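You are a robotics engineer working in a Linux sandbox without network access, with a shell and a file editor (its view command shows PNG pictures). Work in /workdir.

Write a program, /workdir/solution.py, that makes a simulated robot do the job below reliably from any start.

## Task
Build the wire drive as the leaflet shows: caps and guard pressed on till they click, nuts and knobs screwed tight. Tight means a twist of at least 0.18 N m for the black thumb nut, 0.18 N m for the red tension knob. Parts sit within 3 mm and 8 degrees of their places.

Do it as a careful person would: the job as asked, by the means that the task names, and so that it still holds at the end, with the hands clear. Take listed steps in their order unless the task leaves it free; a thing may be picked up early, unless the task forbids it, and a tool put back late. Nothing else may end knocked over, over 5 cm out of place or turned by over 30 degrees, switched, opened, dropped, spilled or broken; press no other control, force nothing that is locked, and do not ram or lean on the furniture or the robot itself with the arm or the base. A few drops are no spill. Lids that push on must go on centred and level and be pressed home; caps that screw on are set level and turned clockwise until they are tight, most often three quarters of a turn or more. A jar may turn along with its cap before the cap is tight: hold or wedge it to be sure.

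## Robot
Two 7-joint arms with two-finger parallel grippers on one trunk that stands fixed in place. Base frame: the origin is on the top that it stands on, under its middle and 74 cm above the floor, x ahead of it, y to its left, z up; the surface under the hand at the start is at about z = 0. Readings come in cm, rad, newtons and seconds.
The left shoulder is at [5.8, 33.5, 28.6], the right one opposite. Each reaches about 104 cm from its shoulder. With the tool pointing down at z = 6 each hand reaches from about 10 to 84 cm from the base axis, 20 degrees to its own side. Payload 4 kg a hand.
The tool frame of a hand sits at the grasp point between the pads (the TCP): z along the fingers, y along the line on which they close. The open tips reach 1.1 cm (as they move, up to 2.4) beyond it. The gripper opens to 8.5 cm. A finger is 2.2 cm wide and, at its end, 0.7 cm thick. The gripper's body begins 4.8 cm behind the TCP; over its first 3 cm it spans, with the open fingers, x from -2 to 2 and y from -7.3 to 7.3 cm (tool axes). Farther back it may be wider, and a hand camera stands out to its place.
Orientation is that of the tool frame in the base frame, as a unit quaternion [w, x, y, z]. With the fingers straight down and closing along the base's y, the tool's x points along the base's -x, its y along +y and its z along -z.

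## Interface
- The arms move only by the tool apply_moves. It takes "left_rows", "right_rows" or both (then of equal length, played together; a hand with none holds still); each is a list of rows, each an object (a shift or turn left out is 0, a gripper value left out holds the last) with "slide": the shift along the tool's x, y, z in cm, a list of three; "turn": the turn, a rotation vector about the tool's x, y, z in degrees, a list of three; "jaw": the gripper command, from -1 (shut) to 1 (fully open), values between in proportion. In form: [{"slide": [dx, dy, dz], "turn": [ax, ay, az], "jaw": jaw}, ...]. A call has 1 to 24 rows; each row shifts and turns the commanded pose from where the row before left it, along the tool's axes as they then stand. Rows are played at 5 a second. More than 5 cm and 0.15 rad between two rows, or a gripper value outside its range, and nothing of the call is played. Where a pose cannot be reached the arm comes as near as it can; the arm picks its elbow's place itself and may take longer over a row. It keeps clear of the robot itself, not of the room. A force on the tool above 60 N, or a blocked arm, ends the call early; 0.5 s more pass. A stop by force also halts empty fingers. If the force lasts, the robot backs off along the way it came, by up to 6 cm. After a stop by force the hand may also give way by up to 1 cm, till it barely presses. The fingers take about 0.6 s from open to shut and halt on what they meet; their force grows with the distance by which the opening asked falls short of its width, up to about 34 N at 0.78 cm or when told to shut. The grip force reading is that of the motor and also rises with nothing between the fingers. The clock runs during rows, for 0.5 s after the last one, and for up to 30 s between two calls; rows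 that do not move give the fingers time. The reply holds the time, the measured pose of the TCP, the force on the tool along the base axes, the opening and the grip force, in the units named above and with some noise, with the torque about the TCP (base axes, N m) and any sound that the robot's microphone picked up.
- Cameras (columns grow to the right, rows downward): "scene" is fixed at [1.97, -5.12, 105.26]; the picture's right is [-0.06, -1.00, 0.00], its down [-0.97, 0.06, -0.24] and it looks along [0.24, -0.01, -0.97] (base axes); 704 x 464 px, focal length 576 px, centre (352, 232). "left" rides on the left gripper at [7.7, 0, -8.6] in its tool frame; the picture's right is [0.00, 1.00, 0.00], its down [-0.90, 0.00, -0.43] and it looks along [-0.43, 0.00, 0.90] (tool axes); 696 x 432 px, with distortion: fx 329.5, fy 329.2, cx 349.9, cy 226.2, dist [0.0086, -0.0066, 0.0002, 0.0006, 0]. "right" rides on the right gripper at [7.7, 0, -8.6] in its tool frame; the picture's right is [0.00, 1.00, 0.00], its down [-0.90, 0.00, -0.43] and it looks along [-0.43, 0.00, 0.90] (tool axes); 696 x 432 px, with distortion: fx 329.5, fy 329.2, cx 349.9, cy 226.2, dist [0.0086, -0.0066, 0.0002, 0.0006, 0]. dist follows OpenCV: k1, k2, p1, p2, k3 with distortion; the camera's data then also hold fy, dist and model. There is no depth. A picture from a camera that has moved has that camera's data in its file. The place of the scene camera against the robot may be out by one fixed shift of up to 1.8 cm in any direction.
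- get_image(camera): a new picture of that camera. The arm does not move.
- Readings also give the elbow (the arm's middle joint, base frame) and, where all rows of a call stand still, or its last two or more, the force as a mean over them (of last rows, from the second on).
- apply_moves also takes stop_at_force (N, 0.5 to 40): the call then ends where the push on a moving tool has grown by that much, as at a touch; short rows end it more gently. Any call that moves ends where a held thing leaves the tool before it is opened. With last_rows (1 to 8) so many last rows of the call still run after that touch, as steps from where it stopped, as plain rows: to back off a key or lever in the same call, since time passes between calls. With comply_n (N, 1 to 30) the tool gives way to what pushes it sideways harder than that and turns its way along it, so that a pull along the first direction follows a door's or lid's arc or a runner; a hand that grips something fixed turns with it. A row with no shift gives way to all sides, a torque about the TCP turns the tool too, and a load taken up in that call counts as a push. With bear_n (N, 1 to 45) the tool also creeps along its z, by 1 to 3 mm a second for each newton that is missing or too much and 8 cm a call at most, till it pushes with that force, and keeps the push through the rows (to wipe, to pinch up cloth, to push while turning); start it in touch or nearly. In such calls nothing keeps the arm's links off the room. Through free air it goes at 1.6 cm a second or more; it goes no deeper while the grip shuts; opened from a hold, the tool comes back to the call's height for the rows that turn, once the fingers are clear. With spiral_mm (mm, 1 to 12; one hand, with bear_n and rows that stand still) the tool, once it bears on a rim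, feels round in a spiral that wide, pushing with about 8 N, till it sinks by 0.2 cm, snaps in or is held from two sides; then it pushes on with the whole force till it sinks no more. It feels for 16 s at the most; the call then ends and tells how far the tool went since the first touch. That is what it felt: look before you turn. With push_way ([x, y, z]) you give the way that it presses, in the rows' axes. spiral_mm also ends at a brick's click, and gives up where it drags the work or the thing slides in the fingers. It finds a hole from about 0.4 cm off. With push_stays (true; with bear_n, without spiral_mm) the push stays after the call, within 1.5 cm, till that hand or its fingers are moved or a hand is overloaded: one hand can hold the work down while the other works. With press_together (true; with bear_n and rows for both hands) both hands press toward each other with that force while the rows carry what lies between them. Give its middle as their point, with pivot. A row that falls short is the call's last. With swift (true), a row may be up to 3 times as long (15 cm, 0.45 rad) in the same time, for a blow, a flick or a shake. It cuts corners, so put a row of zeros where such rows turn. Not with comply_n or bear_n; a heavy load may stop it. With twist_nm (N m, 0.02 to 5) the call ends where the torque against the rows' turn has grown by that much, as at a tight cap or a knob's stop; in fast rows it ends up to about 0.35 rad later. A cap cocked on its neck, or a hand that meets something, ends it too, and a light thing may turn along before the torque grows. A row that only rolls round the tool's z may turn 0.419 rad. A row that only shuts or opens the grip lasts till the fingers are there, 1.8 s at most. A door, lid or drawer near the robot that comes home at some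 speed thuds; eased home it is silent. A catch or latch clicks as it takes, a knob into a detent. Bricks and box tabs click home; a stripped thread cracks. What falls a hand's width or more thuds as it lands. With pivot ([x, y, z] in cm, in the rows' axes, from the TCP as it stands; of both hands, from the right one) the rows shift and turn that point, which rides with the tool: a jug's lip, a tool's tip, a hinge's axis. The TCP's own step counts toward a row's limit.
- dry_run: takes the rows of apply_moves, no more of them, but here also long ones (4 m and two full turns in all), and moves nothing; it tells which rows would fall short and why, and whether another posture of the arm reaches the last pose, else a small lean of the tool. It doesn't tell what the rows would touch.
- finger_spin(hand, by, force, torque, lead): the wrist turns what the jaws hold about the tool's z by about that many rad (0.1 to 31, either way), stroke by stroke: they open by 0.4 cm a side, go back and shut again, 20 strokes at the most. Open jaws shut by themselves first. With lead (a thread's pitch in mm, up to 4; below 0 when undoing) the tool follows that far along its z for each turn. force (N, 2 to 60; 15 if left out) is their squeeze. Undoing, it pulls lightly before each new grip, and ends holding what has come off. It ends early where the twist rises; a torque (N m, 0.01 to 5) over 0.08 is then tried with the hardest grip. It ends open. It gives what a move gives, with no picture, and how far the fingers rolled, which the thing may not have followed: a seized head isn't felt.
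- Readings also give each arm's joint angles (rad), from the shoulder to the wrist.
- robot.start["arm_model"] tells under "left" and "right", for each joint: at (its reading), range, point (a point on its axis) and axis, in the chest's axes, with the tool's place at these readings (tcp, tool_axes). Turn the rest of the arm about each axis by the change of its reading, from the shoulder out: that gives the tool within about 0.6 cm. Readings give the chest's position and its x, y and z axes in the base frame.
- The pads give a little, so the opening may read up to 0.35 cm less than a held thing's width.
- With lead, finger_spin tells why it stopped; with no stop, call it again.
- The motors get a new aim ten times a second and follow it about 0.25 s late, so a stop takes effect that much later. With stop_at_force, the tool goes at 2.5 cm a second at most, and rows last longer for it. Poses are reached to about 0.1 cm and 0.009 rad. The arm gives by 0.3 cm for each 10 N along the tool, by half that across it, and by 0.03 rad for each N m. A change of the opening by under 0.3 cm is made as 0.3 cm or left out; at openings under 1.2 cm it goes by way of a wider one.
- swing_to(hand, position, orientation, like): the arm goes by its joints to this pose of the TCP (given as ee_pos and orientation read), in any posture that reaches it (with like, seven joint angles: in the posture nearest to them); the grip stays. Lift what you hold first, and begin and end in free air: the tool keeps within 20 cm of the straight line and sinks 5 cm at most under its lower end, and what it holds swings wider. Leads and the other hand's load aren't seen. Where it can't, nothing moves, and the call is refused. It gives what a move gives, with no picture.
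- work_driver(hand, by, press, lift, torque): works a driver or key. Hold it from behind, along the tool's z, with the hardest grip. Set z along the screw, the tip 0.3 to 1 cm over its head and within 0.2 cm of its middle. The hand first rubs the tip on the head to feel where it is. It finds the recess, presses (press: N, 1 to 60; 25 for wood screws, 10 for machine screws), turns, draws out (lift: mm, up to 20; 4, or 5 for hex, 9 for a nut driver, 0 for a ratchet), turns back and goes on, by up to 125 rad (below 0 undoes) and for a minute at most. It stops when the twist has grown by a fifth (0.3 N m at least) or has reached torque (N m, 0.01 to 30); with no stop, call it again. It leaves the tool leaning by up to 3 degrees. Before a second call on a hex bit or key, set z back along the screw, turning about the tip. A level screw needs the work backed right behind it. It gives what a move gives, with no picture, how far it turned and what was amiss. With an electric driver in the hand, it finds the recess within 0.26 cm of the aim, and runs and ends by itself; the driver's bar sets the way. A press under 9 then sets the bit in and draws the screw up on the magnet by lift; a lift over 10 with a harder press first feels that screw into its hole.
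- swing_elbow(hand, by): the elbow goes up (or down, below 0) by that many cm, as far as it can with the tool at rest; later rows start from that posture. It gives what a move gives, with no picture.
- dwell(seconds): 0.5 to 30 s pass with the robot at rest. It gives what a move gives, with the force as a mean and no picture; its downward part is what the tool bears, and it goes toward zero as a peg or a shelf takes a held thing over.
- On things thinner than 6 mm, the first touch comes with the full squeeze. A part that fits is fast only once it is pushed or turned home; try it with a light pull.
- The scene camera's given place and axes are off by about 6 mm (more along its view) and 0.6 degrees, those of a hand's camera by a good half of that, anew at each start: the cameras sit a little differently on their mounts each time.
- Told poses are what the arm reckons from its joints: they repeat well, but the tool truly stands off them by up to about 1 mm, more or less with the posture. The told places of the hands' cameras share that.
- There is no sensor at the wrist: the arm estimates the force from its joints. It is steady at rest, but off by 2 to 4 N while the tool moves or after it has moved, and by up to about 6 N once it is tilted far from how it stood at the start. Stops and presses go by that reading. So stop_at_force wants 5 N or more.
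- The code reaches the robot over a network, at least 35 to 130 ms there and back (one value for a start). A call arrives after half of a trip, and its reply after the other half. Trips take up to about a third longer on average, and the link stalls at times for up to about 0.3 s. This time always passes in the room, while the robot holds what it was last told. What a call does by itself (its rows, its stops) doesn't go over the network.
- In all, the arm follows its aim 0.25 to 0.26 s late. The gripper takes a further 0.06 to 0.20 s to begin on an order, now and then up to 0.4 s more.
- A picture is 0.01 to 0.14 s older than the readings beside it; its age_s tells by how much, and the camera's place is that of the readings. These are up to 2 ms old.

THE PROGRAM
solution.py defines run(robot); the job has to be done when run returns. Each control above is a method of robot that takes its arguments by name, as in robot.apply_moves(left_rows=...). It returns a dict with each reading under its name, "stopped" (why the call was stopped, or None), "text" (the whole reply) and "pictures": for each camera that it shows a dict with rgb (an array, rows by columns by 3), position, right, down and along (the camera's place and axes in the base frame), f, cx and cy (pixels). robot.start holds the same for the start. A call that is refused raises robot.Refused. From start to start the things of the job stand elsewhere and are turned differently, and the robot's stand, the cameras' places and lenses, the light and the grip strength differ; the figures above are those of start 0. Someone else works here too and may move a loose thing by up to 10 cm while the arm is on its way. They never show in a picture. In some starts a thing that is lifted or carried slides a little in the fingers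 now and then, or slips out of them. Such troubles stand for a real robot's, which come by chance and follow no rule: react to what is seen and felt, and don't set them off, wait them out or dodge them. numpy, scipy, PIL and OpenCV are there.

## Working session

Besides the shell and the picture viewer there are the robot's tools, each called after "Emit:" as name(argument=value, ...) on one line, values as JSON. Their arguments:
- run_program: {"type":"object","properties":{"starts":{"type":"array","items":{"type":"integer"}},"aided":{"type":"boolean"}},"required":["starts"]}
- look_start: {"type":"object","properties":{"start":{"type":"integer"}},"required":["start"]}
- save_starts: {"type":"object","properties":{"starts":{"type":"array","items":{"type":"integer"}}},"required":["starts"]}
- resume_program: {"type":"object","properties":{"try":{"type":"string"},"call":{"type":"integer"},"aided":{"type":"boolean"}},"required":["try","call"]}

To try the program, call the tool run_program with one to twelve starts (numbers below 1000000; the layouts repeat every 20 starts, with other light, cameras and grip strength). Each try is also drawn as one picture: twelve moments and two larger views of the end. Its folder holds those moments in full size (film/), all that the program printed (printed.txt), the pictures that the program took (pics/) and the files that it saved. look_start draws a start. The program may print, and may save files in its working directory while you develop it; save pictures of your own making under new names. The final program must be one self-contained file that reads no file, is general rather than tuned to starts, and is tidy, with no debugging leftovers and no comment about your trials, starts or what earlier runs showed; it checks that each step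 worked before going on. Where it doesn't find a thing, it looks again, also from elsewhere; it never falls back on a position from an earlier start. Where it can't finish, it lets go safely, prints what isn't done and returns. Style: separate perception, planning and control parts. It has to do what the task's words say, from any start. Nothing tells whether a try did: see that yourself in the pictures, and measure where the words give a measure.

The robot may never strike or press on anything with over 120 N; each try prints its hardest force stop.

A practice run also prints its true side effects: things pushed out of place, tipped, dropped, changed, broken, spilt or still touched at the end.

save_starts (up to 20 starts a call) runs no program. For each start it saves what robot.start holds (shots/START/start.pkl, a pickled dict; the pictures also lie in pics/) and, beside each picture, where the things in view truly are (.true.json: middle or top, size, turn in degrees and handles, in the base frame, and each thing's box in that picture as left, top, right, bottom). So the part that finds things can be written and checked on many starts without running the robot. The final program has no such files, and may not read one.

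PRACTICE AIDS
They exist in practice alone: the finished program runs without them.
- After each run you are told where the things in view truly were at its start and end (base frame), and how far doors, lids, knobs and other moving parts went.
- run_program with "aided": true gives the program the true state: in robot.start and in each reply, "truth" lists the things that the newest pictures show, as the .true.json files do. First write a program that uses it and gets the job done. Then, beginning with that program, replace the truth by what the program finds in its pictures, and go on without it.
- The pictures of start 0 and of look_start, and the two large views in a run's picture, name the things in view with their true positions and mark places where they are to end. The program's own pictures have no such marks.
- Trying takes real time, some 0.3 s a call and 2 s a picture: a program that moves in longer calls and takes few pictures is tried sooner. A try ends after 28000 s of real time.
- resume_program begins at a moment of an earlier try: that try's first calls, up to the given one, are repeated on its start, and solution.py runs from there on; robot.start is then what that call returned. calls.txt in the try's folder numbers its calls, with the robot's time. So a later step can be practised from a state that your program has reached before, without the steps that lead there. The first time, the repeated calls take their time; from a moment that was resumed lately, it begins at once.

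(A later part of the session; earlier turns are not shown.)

Emit:
run_program(starts=[0,2,3,4,5,6,7,8,9,10], aided=true)

```text
start 0: the program ran to its end; ended at 1403 s after 375 calls; force stops 0; side effects: none; picture: runs/019_start0/film.png
truly, at the start (base frame, cm): small gear middle [44.3, 19.1, 0.6], turned -116.0 degrees; blue wire guide middle [50.3, 11.9, 2.0], turned -156.0 degrees; white wire guide middle [57.4, 14.9, 2.0], turned -29.0 degrees; green wire guide middle [26.0, 30.8, 2.0], turned 59.0 degrees; large gear middle [47.4, 28.6, 0.6], turned 13.0 degrees; grooved feed roll middle [18.4, 13.3, 0.6], turned 170.0 degrees; pressure arm middle [34.8, -32.9, 1.6], turned 140.0 degrees; pressure roll middle [18.0, -28.2, 0.6], turned 27.0 degrees; large gear middle [21.3, 4.9, 0.6], turned -155.0 degrees; grooved feed roll middle [37.2, 25.9, 0.6], turned -100.0 degrees; pressure arm middle [50.2, -40.2, 1.6], turned -129.0 degrees; pressure roll middle [32.5, -23.3, 0.6], turned -129.0 degrees; gear guard middle [22.9, -37.3, 0.7], turned 101.0 degrees; black thumb nut middle [28.0, 22.0, 1.5], turned -6.0 degrees; axle cap middle [25.4, -50.1, 0.6], turned -65.0 degrees; red tension knob middle [43.6, -32.0, 1.1], turned -82.0 degrees
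truly, at the end (base frame, cm): small gear middle [29.6, -6.0, 5.0], turned -101.0 degrees; blue wire guide middle [32.9, 1.5, 5.6], turned 89.0 degrees; white wire guide middle [32.8, -6.0, 5.6], turned 90.0 degrees; green wire guide middle [32.9, -13.5, 5.6], turned 90.0 degrees; large gear middle [31.0, -2.4, 5.0], turned -76.0 degrees; grooved feed roll middle [31.0, -9.6, 6.2], turned -95.0 degrees; pressure arm middle [34.8, -9.6, 6.0], turned -90.0 degrees; pressure roll middle [34.8, -9.6, 6.2], turned 129.0 degrees; large gear middle [31.0, -9.6, 5.0], turned 175.0 degrees; grooved feed roll middle [31.0, -2.4, 6.2], turned -127.0 degrees; pressure arm middle [34.8, -2.4, 6.0], turned -90.0 degrees; pressure roll middle [34.8, -2.4, 6.2], turned -175.0 degrees; gear guard middle [29.6, -6.0, 6.3], turned -164.0 degrees; black thumb nut middle [31.0, -9.6, 8.3], turned -37.0 degrees; axle cap middle [34.8, -9.6, 7.5], turned -41.0 degrees; red tension knob middle [34.8, 0.3, 7.7], turned 128.0 degrees
The wire drive is built.

start 2: the program ran to its end; ended at 1384 s after 367 calls; force stops 0; side effects: none; picture: runs/019_start2/film.png
truly, at the start (base frame, cm): small gear middle [13.2, -1.4, 0.6], turned -176.0 degrees; blue wire guide middle [41.4, 38.5, 2.0], turned 151.0 degrees; white wire guide middle [48.0, 33.9, 2.0], turned 150.0 degrees; green wire guide middle [38.4, 44.5, 2.0], turned -165.0 degrees; large gear middle [20.3, 5.4, 0.6], turned -103.0 degrees; grooved feed roll middle [22.8, 39.6, 0.6], turned 20.0 degrees; pressure arm middle [20.1, -15.0, 1.6], turned 57.0 degrees; pressure roll middle [55.9, -22.3, 0.6], turned -75.0 degrees; large gear middle [23.4, 23.6, 0.6], turned -17.0 degrees; grooved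 feed roll middle [41.1, 23.7, 0.6], turned -25.0 degrees; pressure arm middle [40.8, -27.5, 1.6], turned -100.0 degrees; pressure roll middle [29.9, -18.6, 0.6], turned 39.0 degrees; gear guard middle [48.2, -24.2, 0.7], turned -96.0 degrees; black thumb nut middle [18.7, 29.9, 1.5], turned 139.0 degrees; axle cap middle [31.8, -24.7, 0.6], turned 164.0 degrees; red tension knob middle [45.9, -17.1, 1.1], turned -39.0 degrees
truly, at the end (base frame, cm): small gear middle [29.6, 4.0, 5.0], turned 165.0 degrees; blue wire guide middle [32.9, 11.5, 5.6], turned 90.0 degrees; white wire guide middle [32.8, 4.0, 5.6], turned 90.0 degrees; green wire guide middle [32.8, -3.5, 5.6], turned 90.0 degrees; large gear middle [31.0, 7.6, 5.0], turned -164.0 degrees; grooved feed roll middle [31.0, 0.4, 6.2], turned -35.0 degrees; pressure arm middle [34.8, 0.4, 6.0], turned 90.0 degrees; pressure roll middle [34.8, 7.6, 6.2], turned 167.0 degrees; large gear middle [31.0, 0.4, 5.0], turned -16.0 degrees; grooved feed roll middle [31.0, 7.6, 6.2], turned -55.0 degrees; pressure arm middle [34.8, 7.6, 6.0], turned -90.0 degrees; pressure roll middle [34.8, 0.4, 6.2], turned 25.0 degrees; gear guard middle [29.6, 4.0, 6.3], turned -107.0 degrees; black thumb nut middle [31.0, 0.4, 8.3], turned -159.0 degrees; axle cap middle [34.8, 0.4, 7.5], turned 148.0 degrees; red tension knob middle [34.8, 10.3, 7.7], turned -35.0 degrees
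black thumb nut: the fingers did not close on the part
red tension knob: the part is not home
The wire drive is built.

start 3: the program ran to its end; ended at 1625 s after 444 calls; force stops 0; side effects: none; picture: runs/019_start3/film.png
truly, at the start (base frame, cm): small gear middle [57.1, 25.4, 0.6], turned -43.0 degrees; blue wire guide middle [16.8, 34.8, 2.0], turned -170.0 degrees; white wire guide middle [25.6, 37.1, 2.0], turned -164.0 degrees; green wire guide middle [25.6, 16.9, 2.0], turned 99.0 degrees; large gear middle [28.2, 9.6, 0.6], turned -152.0 degrees; grooved feed roll middle [27.2, 25.6, 0.6], turned -18.0 degrees; pressure arm middle [44.9, -21.8, 1.6], turned -37.0 degrees; pressure roll middle [21.3, -5.2, 0.6], turned -172.0 degrees; large gear middle [44.2, 14.4, 0.6], turned -97.0 degrees; grooved feed roll middle [12.9, 5.6, 0.6], turned -26.0 degrees; pressure arm middle [48.4, -40.7, 1.6], turned 63.0 degrees; pressure roll middle [14.9, -29.4, 0.6], turned 54.0 degrees; gear guard middle [12.5, -19.2, 0.7], turned 118.0 degrees; black thumb nut middle [45.2, 29.0, 1.5], turned -105.0 degrees; axle cap middle [51.6, 0.7, 0.6], turned 29.0 degrees; red tension knob middle [35.0, -39.7, 1.1], turned -80.0 degrees
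truly, at the end (base frame, cm): small gear middle [29.6, -6.0, 5.0], turned -28.0 degrees; blue wire guide middle [33.0, 1.5, 5.6], turned 90.0 degrees; white wire guide middle [32.8, -6.0, 5.6], turned 90.0 degrees; green wire guide middle [32.9, -13.5, 5.6], turned 90.0 degrees; large gear middle [31.0, -2.4, 5.0], turned 163.0 degrees; grooved feed roll middle [31.0, -9.6, 6.2], turned -156.0 degrees; pressure arm middle [34.8, -2.5, 6.0], turned 90.0 degrees; pressure roll middle [34.9, -2.5, 6.2], turned 146.0 degrees; large gear middle [31.1, -9.6, 5.0], turned -165.0 degrees; grooved feed roll middle [31.0, -2.4, 6.2], turned 35.0 degrees; pressure arm middle [34.8, -9.6, 6.0], turned 90.0 degrees; pressure roll middle [34.9, -9.6, 6.2], turned -26.0 degrees; gear guard middle [29.6, -6.0, 6.3], turned 178.0 degrees; black thumb nut middle [31.0, -2.4, 8.3], turned -133.0 degrees; axle cap middle [34.8, -2.5, 7.5], turned -165.0 degrees; red tension knob middle [34.8, -12.3, 7.7], turned 168.0 degrees
large gear: the part does not go onto its seat
large gear: the part does not go onto its seat
grooved feed roll: the fingers did not close on the part
The wire drive is built.

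start 4: the program ran to its end; ended at 1496 s after 403 calls; force stops 0; side effects: none; picture: runs/019_start4/film.png
truly, at the start (base frame, cm): small gear middle [17.1, 14.9, 0.6], turned -32.0 degrees; blue wire guide middle [32.9, 21.1, 2.0], turned -127.0 degrees; white wire guide middle [33.3, 11.0, 2.0], turned -35.0 degrees; green wire guide middle [20.3, 4.5, 2.0], turned 122.0 degrees; large gear middle [41.8, 27.2, 0.6], turned 49.0 degrees; pressure arm middle [17.7, -28.1, 1.6], turned -164.0 degrees; pressure roll middle [27.7, -22.9, 0.6], turned -30.0 degrees; large gear middle [26.3, 30.4, 0.6], turned -155.0 degrees; grooved feed roll middle [49.3, 20.2, 0.6], turned -93.0 degrees; pressure arm middle [30.0, -36.6, 1.6], turned 53.0 degrees; pressure roll middle [22.1, -3.4, 0.6], turned 29.0 degrees; gear guard middle [43.8, -32.3, 0.7], turned -45.0 degrees; black thumb nut middle [49.4, 13.2, 1.5], turned -138.0 degrees; axle cap middle [12.8, -11.2, 0.6], turned -141.0 degrees; red tension knob middle [18.1, -10.3, 1.1], turned 16.0 degrees; black thumb nut middle [42.5, 16.6, 1.5], turned -122.0 degrees
truly, at the end (base frame, cm): small gear middle [29.6, -6.0, 5.0], turned 135.0 degrees; blue wire guide middle [32.8, 1.5, 5.6], turned 89.0 degrees; white wire guide middle [32.8, -6.0, 5.6], turned -90.0 degrees; green wire guide middle [32.9, -13.5, 5.6], turned 89.0 degrees; large gear middle [31.0, -2.4, 5.0], turned -25.0 degrees; grooved feed roll middle [31.0, -2.4, 6.2], turned 83.0 degrees; pressure arm middle [34.8, -9.6, 6.0], turned -90.0 degrees; pressure roll middle [34.8, -9.6, 6.2], turned -56.0 degrees; large gear middle [31.0, -9.6, 5.0], turned -142.0 degrees; grooved feed roll middle [31.0,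 -9.6, 6.2], turned 158.0 degrees; pressure arm middle [34.8, -2.4, 6.0], turned 90.0 degrees; pressure roll middle [34.8, -2.4, 6.2], turned -5.0 degrees; gear guard middle [29.6, -6.0, 6.3], turned -117.0 degrees; black thumb nut middle [31.0, -2.4, 8.3], turned -135.0 degrees; axle cap middle [34.8, -2.4, 7.5], turned -6.0 degrees; red tension knob middle [34.7, 0.3, 7.7], turned -28.0 degrees
gear guard: the part did not click
The wire drive is built.

start 5: the program crashed; ended at 293 s after 161 calls; force stops 0; side effects: none; picture: runs/019_start5/film.png
truly, at the start (base frame, cm): small gear middle [20.8, -19.3, 0.6], turned -51.0 degrees; blue wire guide middle [33.9, 5.2, 2.0], turned 4.0 degrees; white wire guide middle [26.4, 7.7, 2.0], turned 36.0 degrees; green wire guide middle [46.9, 8.8, 2.0], turned 27.0 degrees; large gear middle [31.4, 23.9, 0.6], turned 99.0 degrees; grooved feed roll middle [38.8, 20.5, 0.6], turned 165.0 degrees; pressure arm middle [60.3, -39.9, 1.6], turned 161.0 degrees; pressure roll middle [40.2, -51.3, 0.6], turned 45.0 degrees; large gear middle [19.5, -6.1, 0.6], turned 61.0 degrees; grooved feed roll middle [39.9, 2.6, 0.6], turned -100.0 degrees; pressure arm middle [35.3, -33.0, 1.6], turned -114.0 degrees; pressure roll middle [45.7, -39.0, 0.6], turned 50.0 degrees; gear guard middle [23.5, -35.4, 0.7], turned -17.0 degrees; black thumb nut middle [46.4, -1.7, 1.5], turned 44.0 degrees; axle cap middle [24.6, -44.5, 0.6], turned -78.0 degrees; red tension knob middle [54.2, -48.7, 1.1], turned 120.0 degrees
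truly, at the end (base frame, cm): small gear middle [29.6, -16.0, 5.0], turned -156.0 degrees; blue wire guide middle [32.9, -8.5, 5.6], turned -91.0 degrees; white wire guide middle [32.9, -16.0, 5.6], turned -90.0 degrees; green wire guide middle [32.9, -23.5, 5.6], turned -90.0 degrees; large gear middle [31.0, -19.6, 5.0], turned 24.0 degrees; grooved feed roll middle [38.8, 20.5, 0.6], turned 165.0 degrees; pressure arm middle [60.3, -39.9, 1.6], turned 161.0 degrees; pressure roll middle [40.2, -51.3, 0.6], turned 45.0 degrees; large gear middle [31.0, -12.4, 5.0], turned 106.0 degrees; grooved feed roll middle [39.9, 2.6, 0.6], turned -100.0 degrees; pressure arm middle [34.8, -12.4, 6.0], turned -90.0 degrees; pressure roll middle [45.7, -39.0, 0.6], turned 50.0 degrees; gear guard middle [23.5, -35.4, 0.7], turned -17.0 degrees; black thumb nut middle [46.4, -1.7, 1.5], turned 44.0 degrees; axle cap middle [24.6, -44.5, 0.6], turned -78.0 degrees; red tension knob middle [54.2, -48.7, 1.1], turned 120.0 degrees
pressure arm: there is no way to take the part
pressure arm: there is no way to take the part
pressure arm: there is no way to take the part
Traceback (most recent call last):
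  File "solution.py", line 1868, in run
    builder.build()
    ~~~~~~~~~~~~~^^
  File "solution.py", line 1564, in build
    self.install(seat)
    ~~~~~~~~~~~~^^^^^^
  File "solution.py", line 1912, in g
    r=f(*a,**k)
  File "solution.py", line 1845, in install
    self.fetch(seat)
    ~~~~~~~~~~^^^^^^
  File "solution.py", line 1701, in fetch
    option = next_grip(self.bench, [hand.arm for hand in self.hands], seat, self.failed)
  File "solution.py", line 1912, in g
    r=f(*a,**k)
  File "solution.py", line 1371, in next_grip
    return next((option for option in options if not any(map(option[1].resembles, failed))), None)
  File "solution.py", line 1371, in <genexpr>
    return next((option for option in options if not any(map(option[1].resembles, failed))), None)
                                      ^^^^^^^
  File "solution.py", line 1370, in <genexpr>
    ((part, grip, False) for part in parts for grip in shifting_grips(bench, arms, part)))
                                                       ~~~~~~~~~~~~~~^^^^^^^^^^^^^^^^^^^
  File "solution.py", line 1360, in shifting_grips
    grip = grip_with(arm, part, hold, axes, rest, bodies)
  File "solution.py", line 1335, in grip_with
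    grip.opening, room = roomy_opening(tool, hold.width, bodies)
    ^^^^^^^^^^^^^^^^^^
TypeError: cannot unpack non-iterable NoneType object

start 6: the program ran to its end; ended at 461 s after 239 calls; force stops 0; side effects: none; picture: runs/019_start6/film.png
truly, at the start (base frame, cm): small gear middle [23.8, 13.1, 0.6], turned 54.0 degrees; blue wire guide middle [39.6, 12.1, 2.0], turned -53.0 degrees; white wire guide middle [16.6, -1.8, 2.0], turned 125.0 degrees; green wire guide middle [36.8, 23.9, 2.0], turned 159.0 degrees; large gear middle [12.9, 24.9, 0.6], turned 26.0 degrees; grooved feed roll middle [33.7, 17.3, 0.6], turned -130.0 degrees; pressure arm middle [37.4, -43.5, 1.6], turned -162.0 degrees; pressure roll middle [40.7, -27.2, 0.6], turned -18.0 degrees; large gear middle [50.5, 14.9, 0.6], turned -153.0 degrees; pressure arm middle [15.5, -42.5, 1.6], turned 143.0 degrees; pressure roll middle [34.0, -37.5, 0.6], turned 112.0 degrees; black thumb nut middle [16.1, 17.8, 1.5], turned 38.0 degrees; axle cap middle [48.3, -37.2, 0.6], turned 85.0 degrees; red tension knob middle [30.6, -27.3, 1.1], turned -133.0 degrees; black thumb nut middle [56.5, 23.1, 1.5], turned 77.0 degrees; axle cap middle [17.8, -34.3, 0.6], turned -178.0 degrees
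truly, at the end (base frame, cm): small gear middle [24.6, -11.0, 5.0], turned 100.0 degrees; blue wire guide middle [27.9, -3.5, 5.6], turned -90.0 degrees; white wire guide middle [27.8, -11.0, 5.6], turned 90.0 degrees; green wire guide middle [27.9, -18.5, 5.6], turned 91.0 degrees; large gear middle [26.0, -14.6, 5.0], turned 116.0 degrees; grooved feed roll middle [26.0, -7.4, 6.2], turned -145.0 degrees; pressure arm middle [29.8, -7.4, 6.0], turned -90.0 degrees; pressure roll middle [29.8, -14.6, 6.2], turned -1.0 degrees; large gear middle [26.0, -7.4, 5.0], turned -153.0 degrees; grooved feed roll middle [26.0, -14.6, 6.2], turned -34.0 degrees; pressure arm middle [29.8, -14.6, 6.0], turned 90.0 degrees; pressure roll middle [29.8, -7.4, 6.2], turned 97.0 degrees; black thumb nut middle [16.1, 17.8, 1.5], turned 38.0 degrees; axle cap middle [48.3, -37.2, 0.6], turned 85.0 degrees; red tension knob middle [30.6, -27.3, 1.1], turned -133.0 degrees; axle cap middle [17.8, -34.3, 0.6], turned -178.0 degrees
pressure arm: there is no way to take the part
pressure arm: there is no way to take the part
gear guard: there is no way to take the part
gear guard: there is no way to take the part
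gear guard: there is no way to take the part
gear guard: there is no way to take the part
gear guard: there is no way to take the part
Not finished, because the gear guard could not be fitted. Still to fit: gear guard, axle cap, axle cap, black thumb nut, black thumb nut, red tension knob, red tension knob.

start 7: the program ran to its end; ended at 1375 s after 359 calls; force stops 0; side effects: none; picture: runs/019_start7/film.png
truly, at the start (base frame, cm): small gear middle [13.0, -13.1, 0.6], turned 104.0 degrees; blue wire guide middle [18.7, 2.0, 2.0], turned 31.0 degrees; white wire guide middle [19.9, 19.9, 2.0], turned 79.0 degrees; green wire guide middle [44.5, 12.0, 2.0], turned 5.0 degrees; large gear middle [20.0, -7.5, 0.6], turned 175.0 degrees; grooved feed roll middle [47.1, 25.7, 0.6], turned 129.0 degrees; pressure arm middle [43.7, -34.2, 1.6], turned -73.0 degrees; pressure roll middle [24.6, -42.4, 0.6], turned 23.0 degrees; large gear middle [32.5, 27.3, 0.6], turned -122.0 degrees; grooved feed roll middle [34.8, 8.2, 0.6], turned 173.0 degrees; pressure arm middle [54.5, -42.9, 1.6], turned -14.0 degrees; pressure roll middle [37.1, -43.2, 0.6], turned -124.0 degrees; gear guard middle [16.1, -23.2, 0.7], turned -56.0 degrees; black thumb nut middle [19.0, 11.9, 1.5], turned -38.0 degrees; axle cap middle [45.7, -24.7, 0.6], turned -164.0 degrees; red tension knob middle [16.3, -33.2, 1.1], turned 120.0 degrees
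truly, at the end (base frame, cm): small gear middle [29.6, -6.0, 5.0], turned 149.0 degrees; blue wire guide middle [32.8, 1.5, 5.6], turned 90.0 degrees; white wire guide middle [32.8, -6.0, 5.6], turned 90.0 degrees; green wire guide middle [32.8, -13.5, 5.6], turned -90.0 degrees; large gear middle [31.0, -9.6, 5.0], turned -125.0 degrees; grooved feed roll middle [30.9, -2.4, 6.2], turned 96.0 degrees; pressure arm middle [34.8, -2.4, 5.9], turned 90.0 degrees; pressure roll middle [34.8, -9.6, 6.2], turned 154.0 degrees; large gear middle [31.0, -2.4, 5.0], turned 164.0 degrees; grooved feed roll middle [31.0, -9.6, 6.2], turned 115.0 degrees; pressure arm middle [34.8, -9.6, 6.0], turned 90.0 degrees; pressure roll middle [34.8, -2.4, 6.2], turned -125.0 degrees; gear guard middle [29.6, -6.0, 6.3], turned 15.0 degrees; black thumb nut middle [31.0, -9.6, 8.3], turned -37.0 degrees; axle cap middle [34.8, -9.6, 7.5], turned -178.0 degrees; red tension knob middle [34.7, 0.3, 7.7], turned -49.0 degrees
pressure arm: the fingers did not close on the part
The wire drive is built.

start 8: the program ran to its end; ended at 943 s after 378 calls; force stops 0; side effects: none; picture: runs/019_start8/film.png
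truly, at the start (base frame, cm): small gear middle [34.3, 25.2, 0.6], turned -62.0 degrees; blue wire guide middle [49.6, 35.8, 2.0], turned 136.0 degrees; white wire guide middle [32.5, 19.7, 2.0], turned -48.0 degrees; green wire guide middle [29.1, 31.5, 2.0], turned 79.0 degrees; large gear middle [18.6, -11.5, 0.6], turned -43.0 degrees; grooved feed roll middle [19.9, 12.6, 0.6], turned 62.0 degrees; pressure arm middle [40.6, -23.0, 1.6], turned 125.0 degrees; pressure roll middle [10.0, -20.1, 0.6], turned -55.0 degrees; large gear middle [37.6, 34.4, 0.6], turned -43.0 degrees; grooved feed roll middle [21.4, 22.5, 0.6], turned -78.0 degrees; pressure arm middle [36.3, -30.9, 1.6], turned 28.0 degrees; pressure roll middle [33.0, -47.8, 0.6], turned 47.0 degrees; gear guard middle [25.6, -25.2, 0.7], turned 145.0 degrees; black thumb nut middle [41.8, 13.3, 1.5], turned 161.0 degrees; axle cap middle [41.5, -16.6, 0.6], turned 88.0 degrees; red tension knob middle [55.4, -23.0, 1.1], turned 121.0 degrees
truly, at the end (base frame, cm): small gear middle [29.8, 3.5, 5.0], turned -51.0 degrees; blue wire guide middle [33.9, 10.6, 5.6], turned 83.0 degrees; white wire guide middle [33.0, 2.4, 5.8], turned -100.0 degrees; green wire guide middle [31.9, -3.7, 6.0], turned -99.0 degrees; large gear middle [30.8, -0.3, 5.0], turned -63.0 degrees; grooved feed roll middle [30.8, -0.3, 6.2], turned -38.0 degrees; pressure arm middle [35.3, 6.4, 6.0], turned -96.0 degrees; pressure roll middle [34.5, -0.7, 6.2], turned -25.0 degrees; large gear middle [31.6, 6.9, 5.0], turned -140.0 degrees; grooved feed roll middle [31.6, 6.9, 6.2], turned 2.0 degrees; pressure arm middle [34.6, -0.7, 6.0], turned 84.0 degrees; pressure roll middle [35.3, 6.5, 6.2], turned 53.0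 degrees; gear guard middle [29.8, 3.5, 6.3], turned -142.0 degrees; black thumb nut middle [31.6, 6.9, 8.3], turned -113.0 degrees; axle cap middle [35.3, 6.4, 7.5], turned 51.0 degrees; red tension knob middle [55.4, -23.0, 1.1], turned 121.0 degrees
pressure arm: the fingers did not close on the part
black thumb nut: the left hand did not arrive (out of reach)
black thumb nut: the housing is not where it was
black thumb nut: the housing is not where it was
black thumb nut: the housing is not where it was
black thumb nut: the housing is not where it was
Not finished, because the black thumb nut could not be fitted. Still to fit: black thumb nut, red tension knob, red tension knob.

start 9: the program ran to its end; ended at 1389 s after 384 calls; force stops 0; side effects: none; picture: runs/019_start9/film.png
truly, at the start (base frame, cm): small gear middle [25.4, 23.4, 0.6], turned -89.0 degrees; blue wire guide middle [31.5, 12.7, 2.0], turned 86.0 degrees; white wire guide middle [35.0, 26.1, 2.0], turned 13.0 degrees; green wire guide middle [54.1, 18.2, 2.0], turned -48.0 degrees; large gear middle [12.0, -9.9, 0.6], turned -163.0 degrees; grooved feed roll middle [33.1, 5.4, 0.6], turned 89.0 degrees; pressure arm middle [40.9, -47.7, 1.6], turned 138.0 degrees; pressure roll middle [56.6, -42.6, 0.6], turned 138.0 degrees; large gear middle [40.5, 7.7, 0.6], turned 62.0 degrees; grooved feed roll middle [23.6, 14.2, 0.6], turned -145.0 degrees; pressure arm middle [15.6, -23.9, 1.6], turned -7.0 degrees; pressure roll middle [50.6, -51.5, 0.6], turned 179.0 degrees; gear guard middle [22.6, -35.9, 0.7], turned -97.0 degrees; black thumb nut middle [39.8, 18.1, 1.5], turned -41.0 degrees; axle cap middle [41.8, -33.5, 0.6], turned 54.0 degrees; red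 tension knob middle [43.6, -40.0, 1.1], turned 154.0 degrees
truly, at the end (base frame, cm): small gear middle [29.6, -11.0, 5.0], turned 1.0 degrees; blue wire guide middle [32.9, -3.5, 5.6], turned 90.0 degrees; white wire guide middle [32.9, -11.0, 5.6], turned -90.0 degrees; green wire guide middle [32.9, -18.5, 5.6], turned 90.0 degrees; large gear middle [31.0, -14.6, 5.0], turned -178.0 degrees; grooved feed roll middle [31.0, -7.4, 6.2], turned 92.0 degrees; pressure arm middle [34.8, -7.3, 6.0], turned -90.0 degrees; pressure roll middle [34.8, -14.6, 6.2], turned 168.0 degrees; large gear middle [31.0, -7.4, 5.0], turned 2.0 degrees; grooved feed roll middle [31.0, -14.6, 6.2], turned 112.0 degrees; pressure arm middle [34.8, -14.6, 6.0], turned -90.0 degrees; pressure roll middle [34.8, -7.4, 6.2], turned 175.0 degrees; gear guard middle [29.6, -11.0, 6.3], turned -10.0 degrees; black thumb nut middle [31.0, -14.6, 8.3], turned -39.0 degrees; axle cap middle [34.8, -7.3, 7.5], turned 54.0 degrees; red tension knob middle [34.8, -4.7, 7.7], turned -46.0 degrees
blue wire guide: the fingers did not close on the part
red tension knob: the part is not home
The wire drive is built.

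start 10: the program ran to its end; ended at 1648 s after 424 calls; force stops 0; side effects: none; picture: runs/019_start10/film.png
truly, at the start (base frame, cm): small gear middle [16.3, 12.2, 0.6], turned 127.0 degrees; blue wire guide middle [24.2, 17.3, 2.0], turned -76.0 degrees; white wire guide middle [25.4, 9.9, 2.0], turned -71.0 degrees; green wire guide middle [37.8, 8.3, 2.0], turned -61.0 degrees; large gear middle [19.3, 2.1, 0.6], turned -129.0 degrees; grooved feed roll middle [45.2, 34.9, 0.6], turned 101.0 degrees; pressure arm middle [49.5, -43.3, 1.6], turned -144.0 degrees; pressure roll middle [36.2, -31.5, 0.6], turned -153.0 degrees; large gear middle [49.3, 14.2, 0.6], turned 134.0 degrees; grooved feed roll middle [51.9, 28.4, 0.6], turned -65.0 degrees; pressure arm middle [16.7, -12.3, 1.6], turned -17.0 degrees; pressure roll middle [22.5, -44.7, 0.6], turned 130.0 degrees; gear guard middle [36.3, -20.6, 0.7], turned -156.0 degrees; black thumb nut middle [38.1, 30.3, 1.5], turned 12.0 degrees; axle cap middle [20.6, -22.0, 0.6], turned -106.0 degrees; red tension knob middle [38.6, -38.7, 1.1], turned 18.0 degrees
truly, at the end (base frame, cm): small gear middle [29.6, -6.0, 5.0], turned -172.0 degrees; blue wire guide middle [32.9, 1.5, 5.6], turned 90.0 degrees; white wire guide middle [32.8, -6.0, 5.6], turned -90.0 degrees; green wire guide middle [32.9, -13.4, 5.6], turned -90.0 degrees; large gear middle [31.0, -9.6, 5.0], turned -160.0 degrees; grooved feed roll middle [30.9, -2.4, 6.2], turned 57.0 degrees; pressure arm middle [34.8, -2.4, 6.0], turned -90.0 degrees; pressure roll middle [34.8, -2.4, 6.2], turned 174.0 degrees; large gear middle [31.0, -2.4, 5.0], turned 27.0 degrees; grooved feed roll middle [31.0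, -9.6, 6.2], turned 159.0 degrees; pressure arm middle [34.8, -9.5, 6.0], turned -90.0 degrees; pressure roll middle [34.8, -9.5, 6.2], turned -122.0 degrees; gear guard middle [29.5, -6.0, 6.3], turned 132.0 degrees; black thumb nut middle [31.0, -2.4, 8.3], turned -16.0 degrees; axle cap middle [34.8, -9.5, 7.5], turned 165.0 degrees; red tension knob middle [34.8, -12.3, 7.7], turned 171.0 degrees
small gear: the part slipped out of the fingers
large gear: the part slipped out of the fingers
red tension knob: the right hand did not arrive (out of reach)
The wire drive is built.
```

```bash
cd /workdir; cat > dev/tr.sh <<'EOF'
#!/bin/bash
# tr.sh run [before] [after] [max]: context round troubles
grep -m${4:-3} -B${2:-9} -A${3:-6} '^!! [a-z]' runs/$1/trace.txt | grep -v " picture " | sed "s/{'stop_at_force': \([0-9]*\)}/s\1/; s/stopped in row/row/; s/ (\(left\|right\) hand)//; s/apply //; s/{'by.*1.0}//; s/{'bear_n.*3}/SPIRAL/; s/TRUE-d/T/" | cut -c1-${W:-170}
EOF
chmod +x dev/tr.sh; echo S2; dev/tr.sh 019_start2 9 12; echo S4; dev/tr.sh 019_start4 22 3;  echo S7; dev/tr.sh 019_start7 6 10; echo S9; dev/tr.sh 019_start9 6 9
```

```text
S2
== 15 black thumb nut cpu 18
  grip ('black thumb nut [32.9  29.85  1.5 ] 0.68', 'left', 'direct', 'open 4.1', 'lean 0')
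 #239 445s r 15  [ 43.96 -46.03  34.08] h-0 w4.00 F [-1.6, 0.6, -0.3] 
 #240 448s l 10  [32.87 29.84 10.67] h0 w4.16 F [0.5, 1.8, 1.3] 
  seen black thumb nut [32.99 29.88  1.5 ] 0.97 [0.09 0.03 0.  ] T [-14.29   0.02  -0.  ] tilt 0
 #242 452s l 13 s8 [32.93 29.86  4.16] h0 w4.16 F [-0.8, 2.2, 2.9] 
 #243 453s l 1  [33.05 29.78  4.19] h0 w0.00 F [-1.6, 1.3, 2.5] 
 #244 454s l 1  [33.05 29.79  4.19] h0 w1.00 F [-1.5, 1.3, 2.5] 
!! black thumb nut: the fingers did not close on the part
- recover
 #245 455s l 2  [32.96 29.83 10.74] h0 w1.00 F [-0.3, 2.3, 0.6] 
 #246 458s l 12  [32.55 27.84 22.01] h73 w1.00 F [-1.7, 0.0, -0.6] 
 #248 461s l 13  [31.1  29.98 25.93] h-7 w1.00 F [0.2, 0.9, 0.9] 
 #250 465s l 13  [32.95 31.75 21.99] h-87 w1.00 F [-0.5, 3.4, 3.4] 
  revise gone: [] new: ['black thumb nut [26.55 34.    1.5 ] 0.75'] missing []
  grip ('black thumb nut [26.55 34.    1.5 ] 0.75', 'left', 'shift', 'open 4.1', 'lean -15')
 #252 469s l 14  [28.65 34.03 11.53] h0 w4.08 F [0.2, 1.9, 1.7] 
--
    part at [6.32 3.23 1.76]
- screw
 #350 1240s finge r   [34.72 -2.37 11.17] h-170 w3.72 F [-1.1, 0.7, 0.2] fingers rolled: 17.279
 #351 1312s finge r   [34.7  -2.31 10.98] h-170 w3.72 F [-0.4, -0.3, 0.9] fingers rolled: 15.708
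 #352 1351s finge r   [34.66 -2.31 10.99] h-54 w3.64 F [-0.7, -0.5, -0.3] fingers rolled: 5.166 stopped: the twist at the wrist rose to the torque asked for
 #353 1352s r 2  [34.63 -2.29 16.08] h-54 w3.64 F [-0.8, 0.4, -0.8] 
  housing [ 0.09 -0.22  0.14] -0.22
  onseat [-0.02 -0.01  0.31] tilt 0.3 0.75 T [-0.04 12.89 -0.44] tilt 0
!! red tension knob: the part is not home
- recover
 #355 1354s r 5  [32.92 -1.24 21.95] h-33 w3.64 F [0.5, -0.6, -1.3] 
 #357 1357s r 13  [33.31 -3.79 26.02] h47 w3.64 F [-0.7, 1.4, -1.1] 
 #359 1360s r 13  [35.8  -3.82 22.06] h127 w3.64 F [0.2, 0.0, 1.5] 
 #361 1362s r 6  [34.86 -2.6  16.78] h100 w3.32 F [1.2, -0.3, 0.8] 
  housing [-0.1   0.24 -0.11] 0.15
  onseat [-0.01 -0.    0.11] tilt 0.9 0.75 T [ 0.03 12.62 -0.14] tilt 0
 #363 1368s r 23 {'stop_at_force': 6.0} [34.8  -2.41 11.25] h100 w3.32 F [-0.3, -1.2, 1.2] 
S4
 #234 450s r 3 s6 [29.48 -6.68  9.29] h-1 w2.88 F [3.7, 1.6, 1.6] row 3: FORCE
    part at [ 0.77 -2.46  2.13]
 #235 467s r 3 SPIRAL [29.58 -6.48  9.27] h-4 w2.88 F [0.9, -1.3, 5.4] 
    part at [ 0.57 -2.38  2.11]
 #236 468s r 3 s6 [29.58 -6.51  9.28] h-4 w2.88 F [0.1, -0.1, 2.0] row 3: FORCE
    part at [ 0.61 -2.38  2.12]
 #237 482s r 3 SPIRAL [28.71 -5.85  9.08] h-4 w2.88 F [1.0, -3.0, 2.7] 
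    part at [-0.05 -3.25  1.92]
 #238 484s r 2 s6 [28.66 -5.8   9.07] h-4 w2.88 F [0.6, -0.3, 0.2] row 2: FORCE
    part at [-0.12 -3.3   1.91]
 #239 496s r 3 SPIRAL [27.71 -5.89  7.96] h-5 w2.88 F [1.0, 1.0, 1.1] row 3: it sank and bears again, or is held from two sides
    part at [-0.04 -4.23  0.8 ]
 #240 496s r 1  [27.7  -5.9   7.96] h-5 w3.31 F [1.0, 1.1, -0.3] 
 #241 497s r 2  [27.68 -5.92 12.98] h-5 w3.31 F [1.8, -0.4, -1.4] 
- press
 #242 498s r 1  [27.68 -5.92 12.95] h-5 w0.00 F [1.8, -0.3, -1.5] 
 #243 499s r 1  [29.59 -6.   10.25] h-5 w0.00 F [2.3, -0.6, -1.3] 
 #244 503s r 15 s22 [29.98 -5.94  8.94] h-5 w0.00 F [3.1, 0.0, -1.2] row 15: FORCE
 #245 504s r 1  [29.61 -5.97 10.36] h-5 w0.00 F [2.1, -0.9, -1.5] 
 #246 509s r 19 s30 [30.26 -5.95  8.88] h-5 w0.00 F [0.4, -0.5, -1.2] row 19: FORCE
 #247 510s r 1  [29.61 -5.98 10.36] h-5 w0.00 F [1.7, -0.4, 0.0] 
 #248 515s r 22 s38 [29.71 -5.99  8.88] h-5 w0.00 F [0.3, 0.0, 0.2] row 22: FORCE
!! gear guard: the part did not click
- recover
 #249 516s r 2  [30.8  -6.03 16.11] h-5 w0.00 F [1.0, 0.1, -1.6] 
 #250 517s r 6  [27.98 -4.89 22.02] h-31 w0.00 F [1.1, -0.5, -0.1] 
S7
 #126 250s r 17  [ 54.38 -42.94  10.32] h-15 w2.57 F [-0.3, -0.1, 0.4] 
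  seen pressure arm [ 54.55 -42.88   1.52] 0.98 [ 0.01 -0.01 -0.  ] T [-0.05 -0.02  0.08] tilt 0
 #128 254s r 13 s8 [ 54.48 -42.97   3.87] h-14 w2.57 F [0.6, 0.8, 2.2] 
 #129 254s r 1  [ 54.48 -42.96   3.87] h-14 w0.00 F [0.6, 0.9, 2.3] 
 #130 256s r 1  [ 54.47 -42.96   3.86] h-14 w1.01 F [0.7, 0.8, 2.2] 
!! pressure arm: the fingers did not close on the part
- recover
 #131 257s r 2  [ 54.51 -42.93  10.3 ] h-14 w1.01 F [-0.3, 0.1, 0.7] 
 #132 260s r 13  [ 54.45 -40.99  21.99] h-91 w1.01 F [-0.4, 0.0, -0.3] 
 #134 264s r 13  [ 52.44 -42.63  25.87] h-12 w1.01 F [0.1, 0.5, 0.4] 
 #136 267s r 13  [ 53.69 -44.84  21.91] h69 w1.01 F [-1.0, -0.2, 0.2] 
  revise gone: [] new: ['pressure arm [ 46.45 -38.3    1.52] 0.90'] missing []
  grip ('pressure arm [ 46.45 -38.3    1.52] 0.90', 'right', 'direct', 'open 2.6', 'lean 0')
S9
 #25 58s l 13  [36.9  12.72 10.95] h2 w3.25 F [-0.3, 2.1, -0.3] 
  seen blue wire guide*180 [31.35 12.62  2.  ] 0.97 [-0.05  0.06 -0.  ] T [0.15 0.08 0.  ] tilt 0
 #27 63s l 19 s8 [32.75 12.61  2.75] h-2 w3.25 F [0.4, 0.2, 0.3] 
 #28 64s l 1  [32.77 12.59  2.76] h-2 w2.96 F [0.2, 0.1, 0.5] 
 #29 65s l 1  [32.77 12.6   2.75] h-2 w3.95 F [0.1, 0.0, 0.1] 
!! blue wire guide: the fingers did not close on the part
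- recover
 #30 66s l 3  [36.98 12.48 11.05] h-2 w3.95 F [-0.1, 1.2, -1.0] 
 #31 69s l 11  [31.35 11.29 21.96] h43 w3.95 F [-0.7, 0.0, 0.2] 
 #33 72s l 13  [31.15 13.79 25.96] h-37 w3.95 F [-1.1, -1.8, -1.2] 
 #35 76s l 13  [33.62 14.37 22.08] h-117 w3.95 F [-0.3, -1.3, -0.7] 
  revise gone: [] new: ['blue wire guide [31.47 12.64  2.  ] 0.66'] missing []
--
 #368 1318s finge r   [ 34.78 -17.33  11.08] h159 w3.72 F [-0.6, 1.3, 1.2] fingers rolled: 15.708
 #369 1356s finge r   [ 34.73 -17.32  11.03] h-43 w3.65 F [-1.6, 2.3, 0.0] fingers rolled: 4.276 stopped: the twist at the wrist rose to the torque asked for
 #370 1357s r 2  [ 34.71 -17.32  16.02] h-43 w3.65 F [-2.2, 0.2, -0.8] 
  housing [ 0.03 -0.18  0.02] -0.01
  onseat [-0.   -0.    0.28] tilt 0.9 0.70 T [ 0.   12.79 -0.29] tilt 0
!! red tension knob: the part is not home
- recover
 #372 1358s r 4  [ 33.46 -15.81  22.05] h-51 w3.65 F [-1.2, -0.8, 2.2] 
 #374 1362s r 13  [ 32.94 -18.2   25.94] h29 w3.65 F [-0.6, 1.2, 0.8] 
 #376 1365s r 13  [ 35.32 -19.22  21.99] h109 w3.65 F [-1.6, -0.9, -0.4] 
 #378 1367s r 4  [ 34.8  -17.51  16.63] h100 w3.33 F [-1.4, 1.0, 1.4] 
```

```bash
cd /workdir; echo S8; dev/tr.sh 019_start8 14 3 2; echo S10; dev/tr.sh 019_start10 7 12
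```

```text
S8
 #101 191s l 1  [30.98 -4.62  6.93] h-90 w4.95 F [1.9, -0.8, 2.0] 
 #102 192s l 2  [30.97 -4.67 11.96] h-90 w4.95 F [0.2, -0.7, -0.9] 
  housing [-0.03 -0.03 -0.05] 0.05
  onseat [-0.    0.   -0.14] tilt 1.3 0.66 T [ 0.07 -0.03  0.2 ] tilt 0
== 6 pressure arm cpu 13
  grip ('pressure arm [ 40.5  -22.95   1.52] 0.89', 'right', 'direct', 'open 2.6', 'lean 0')
 #104 196s l 17  [44.21 45.94 34.13] h-0 w4.95 F [-0.3, -1.5, 0.2] 
 #105 200s r 11  [ 40.38 -22.88  10.42] h-56 w2.64 F [0.0, -1.7, 0.8] 
  seen pressure arm [ 40.5  -22.94   1.53] 0.97 [0.01 0.02 0.  ] T [ 0.1  -0.06  0.07] tilt 0
 #107 203s r 13 s8 [ 40.42 -22.86   3.97] h-55 w2.64 F [0.7, -1.5, 0.7] 
 #108 204s r 1  [ 40.42 -22.86   3.97] h-55 w0.00 F [1.2, -1.7, 0.4] 
 #109 205s r 1  [ 40.42 -22.86   3.97] h-55 w0.99 F [1.3, -1.7, 0.3] 
!! pressure arm: the fingers did not close on the part
- recover
 #110 206s r 2  [ 40.41 -22.9   10.44] h-55 w0.99 F [0.3, -0.8, -0.5] 
 #111 208s r 5  [ 39.49 -21.08  22.01] h-63 w0.99 F [-0.3, -1.0, -0.4] 
--
 #308 770s l 3 s6 [30.84 -4.57 11.9 ] h-3 w2.43 F [-0.6, -1.7, 1.1] row 3: FORCE
    part at [ 3.59 -0.49  3.25]
 #309 787s l 3 SPIRAL [30.84 -4.53 11.88] h-6 w2.43 F [-6.5, -10.9, 5.5] 
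    part at [ 3.62 -0.49  3.23]
 #310 788s l 3 s6 [30.84 -4.54 11.88] h-6 w2.43 F [-0.2, -2.2, 0.1] row 3: FORCE
    part at [ 3.62 -0.49  3.23]
 #311 805s l 3 SPIRAL [30.8  -4.49 11.87] h-7 w2.43 F [5.4, -9.5, 1.8] 
    part at [ 3.62 -0.5   3.22]
 #312 807s l 3 s6 [30.8  -4.5  11.86] h-7 w2.43 F [1.4, -2.6, -0.9] row 3: FORCE
    part at [ 3.63 -0.5   3.21]
 #313 814s l 3 SPIRAL [30.78 -4.5  11.86] h-7 w2.43 F [1.6, -1.7, -1.0] row 3: it sank and bears again, or is held from two sides
    part at [ 3.63 -0.49  3.22]
 #314 814s l 1  [30.68 -4.46 11.86] h-7 w2.43 F [2.7, -5.1, -19.2] 
 #315 815s l 1  [30.74 -4.12 12.34] h-7 w2.43 F [1.6, 0.8, -30.3] 
!! black thumb nut: the left hand did not arrive (out of reach)
- recover
 #316 820s l 24  [36.22 47.67 16.33] h26 w2.52 F [0.3, -1.1, -1.5] 
 #317 822s l 5  [36.38 47.65  6.29] h26 w2.52 F [1.4, -0.3, -0.4] 
S10
 #70 128s l 21  [14.95 10.9  10.42] h45 w4.80 F [1.9, -0.1, -0.6] 
  seen small gear [16.3  12.2   0.56] 0.68 [ 0.04 -0.03 -0.  ] T [0.   0.   0.04] tilt 0
 #72 132s l 16 s8 [16.15 12.09  2.84] h45 w4.80 F [0.2, -0.4, -0.5] 
 #73 134s l 1  [16.15 12.08  2.87] h45 w3.12 F [0.0, -1.0, -0.4] 
- shift
 #74 135s l 13  [20.31 12.03 11.85] h47 w0.00 F [1.3, 0.6, -0.3] row 6: the held thing left the tool
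!! small gear: the part slipped out of the fingers
- recover
 #75 136s l 2  [19.17 10.83 19.44] h47 w0.00 F [0.4, -0.8, 0.4] 
 #76 138s l 6  [18.5  11.17 22.06] h24 w0.00 F [0.3, 0.8, -1.7] 
 #78 141s l 13  [19.14 13.74 25.98] h-56 w0.00 F [-0.5, -0.7, 0.5] 
 #80 145s l 13  [21.75 13.43 21.97] h-136 w0.00 F [2.0, 0.0, -0.3] 
  revise gone: [] new: ['small gear [16.29  8.31  0.56] 0.78'] missing []
  grip ('small gear [16.29  8.31  0.56] 0.78', 'left', 'direct', 'open 4.8', 'lean 0')
 #82 152s l 13  [16.31  8.26  9.2 ] h-60 w4.76 F [-0.2, -0.5, -1.7] 
--
 #93 170s l 10  [49.43 14.23  9.07] h-30 w5.95 F [-0.1, -0.9, 0.3] 
  seen large gear [49.28 14.21  0.56] 0.70 [-0.02 -0.01 -0.  ] T [ 0.02 -0.01  0.04] tilt 0
 #95 173s l 13 s8 [49.31 14.22  2.57] h-30 w5.95 F [-1.0, -1.0, 1.2] 
 #96 175s l 1  [49.33 14.24  2.53] h-30 w4.28 F [-0.2, 0.3, 1.3] 
- insert
 #97 177s l 15  [37.77  3.81 11.45] h-68 w0.00 F [0.3, -1.3, -1.3] row 11: the held thing left the tool
!! large gear: the part slipped out of the fingers
- recover
 #98 178s l 2  [37.74  3.73 18.02] h-68 w0.00 F [1.2, -0.3, -0.2] 
 #99 182s l 17  [36.16  2.58 22.02] h38 w0.00 F [-0.3, -0.1, -0.8] 
 #101 186s l 13  [36.26  5.13 26.01] h-43 w0.00 F [0.6, -0.8, -0.2] 
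 #103 189s l 13  [38.88  5.55 22.  ] h-123 w0.00 F [1.1, -0.1, -1.4] 
  revise gone: [] new: ['large gear [41.3   6.83  0.56] 0.81'] missing []
  grip ('large gear [41.3   6.83  0.56] 0.81', 'left', 'direct', 'open 6.0', 'lean 0')
 #105 194s l 17  [41.27  6.83  9.12] h-15 w6.04 F [0.2, 0.7, 1.3] 
--
 #357 1076s r 1  [34.18  0.39 13.05] h76 w2.44 F [0.4, -1.3, 0.8] 
 #358 1077s r 1  [34.58  0.06 13.4 ] h75 w2.44 F [1.3, -0.8, 0.5] 
  held [-0.1   0.05  0.  ] [ 0.02 -0.    0.  ] 0.51 T [  3.85 -45.42  -9.52] tilt 79
  housing [-0.02  0.03  0.05] 0.36
 #360 1078s r 1  [34.61 -0.2  12.05] h80 w2.44 F [-1.0, -1.7, 6.7] 
 #361 1078s r 1  [34.64 -0.19 12.03] h80 w2.44 F [-1.9, -3.3, 14.7] 
!! red tension knob: the right hand did not arrive (out of reach)
- recover
 #362 1083s r 17  [ 38.78 -27.1    5.74] h15 w2.44 F [-1.3, 0.7, 0.8] 
 #363 1084s r 1  [ 39.12 -26.96   6.51] h16 w2.44 F [-2.2, 1.4, -0.1] 
 #364 1086s r 14 s5 [ 38.72 -27.09   5.31] h16 w2.44 F [-1.5, 0.7, 1.8] row 11: FORCE
    part at [21.01  7.6  -4.02]
 #365 1087s r 1  [ 38.72 -27.09   5.3 ] h16 w3.93 F [-1.1, 0.7, 1.1] 
 #366 1088s r 2  [ 38.39 -27.19  12.1 ] h16 w3.93 F [1.7, -1.5, 0.8] 
  grip ('red tension knob [ 39.27 -26.91   2.09] 1.00', 'right', 'direct', 'open 4.1', 'lean 0')
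 #367 1090s r 3  [ 39.31 -26.85  11.93] h15 w4.20 F [0.2, -0.9, 1.0] 
  seen red tension knob [ 38.88 -27.     2.09] 0.79 [-0.39 -0.1   0.  ] T [ -0.28 -17.8   -0.99] tilt 79
 #369 1093s r 14 s8 [ 38.85 -27.     5.32] h15 w4.20 F [0.0, -0.3, 0.9] 
```

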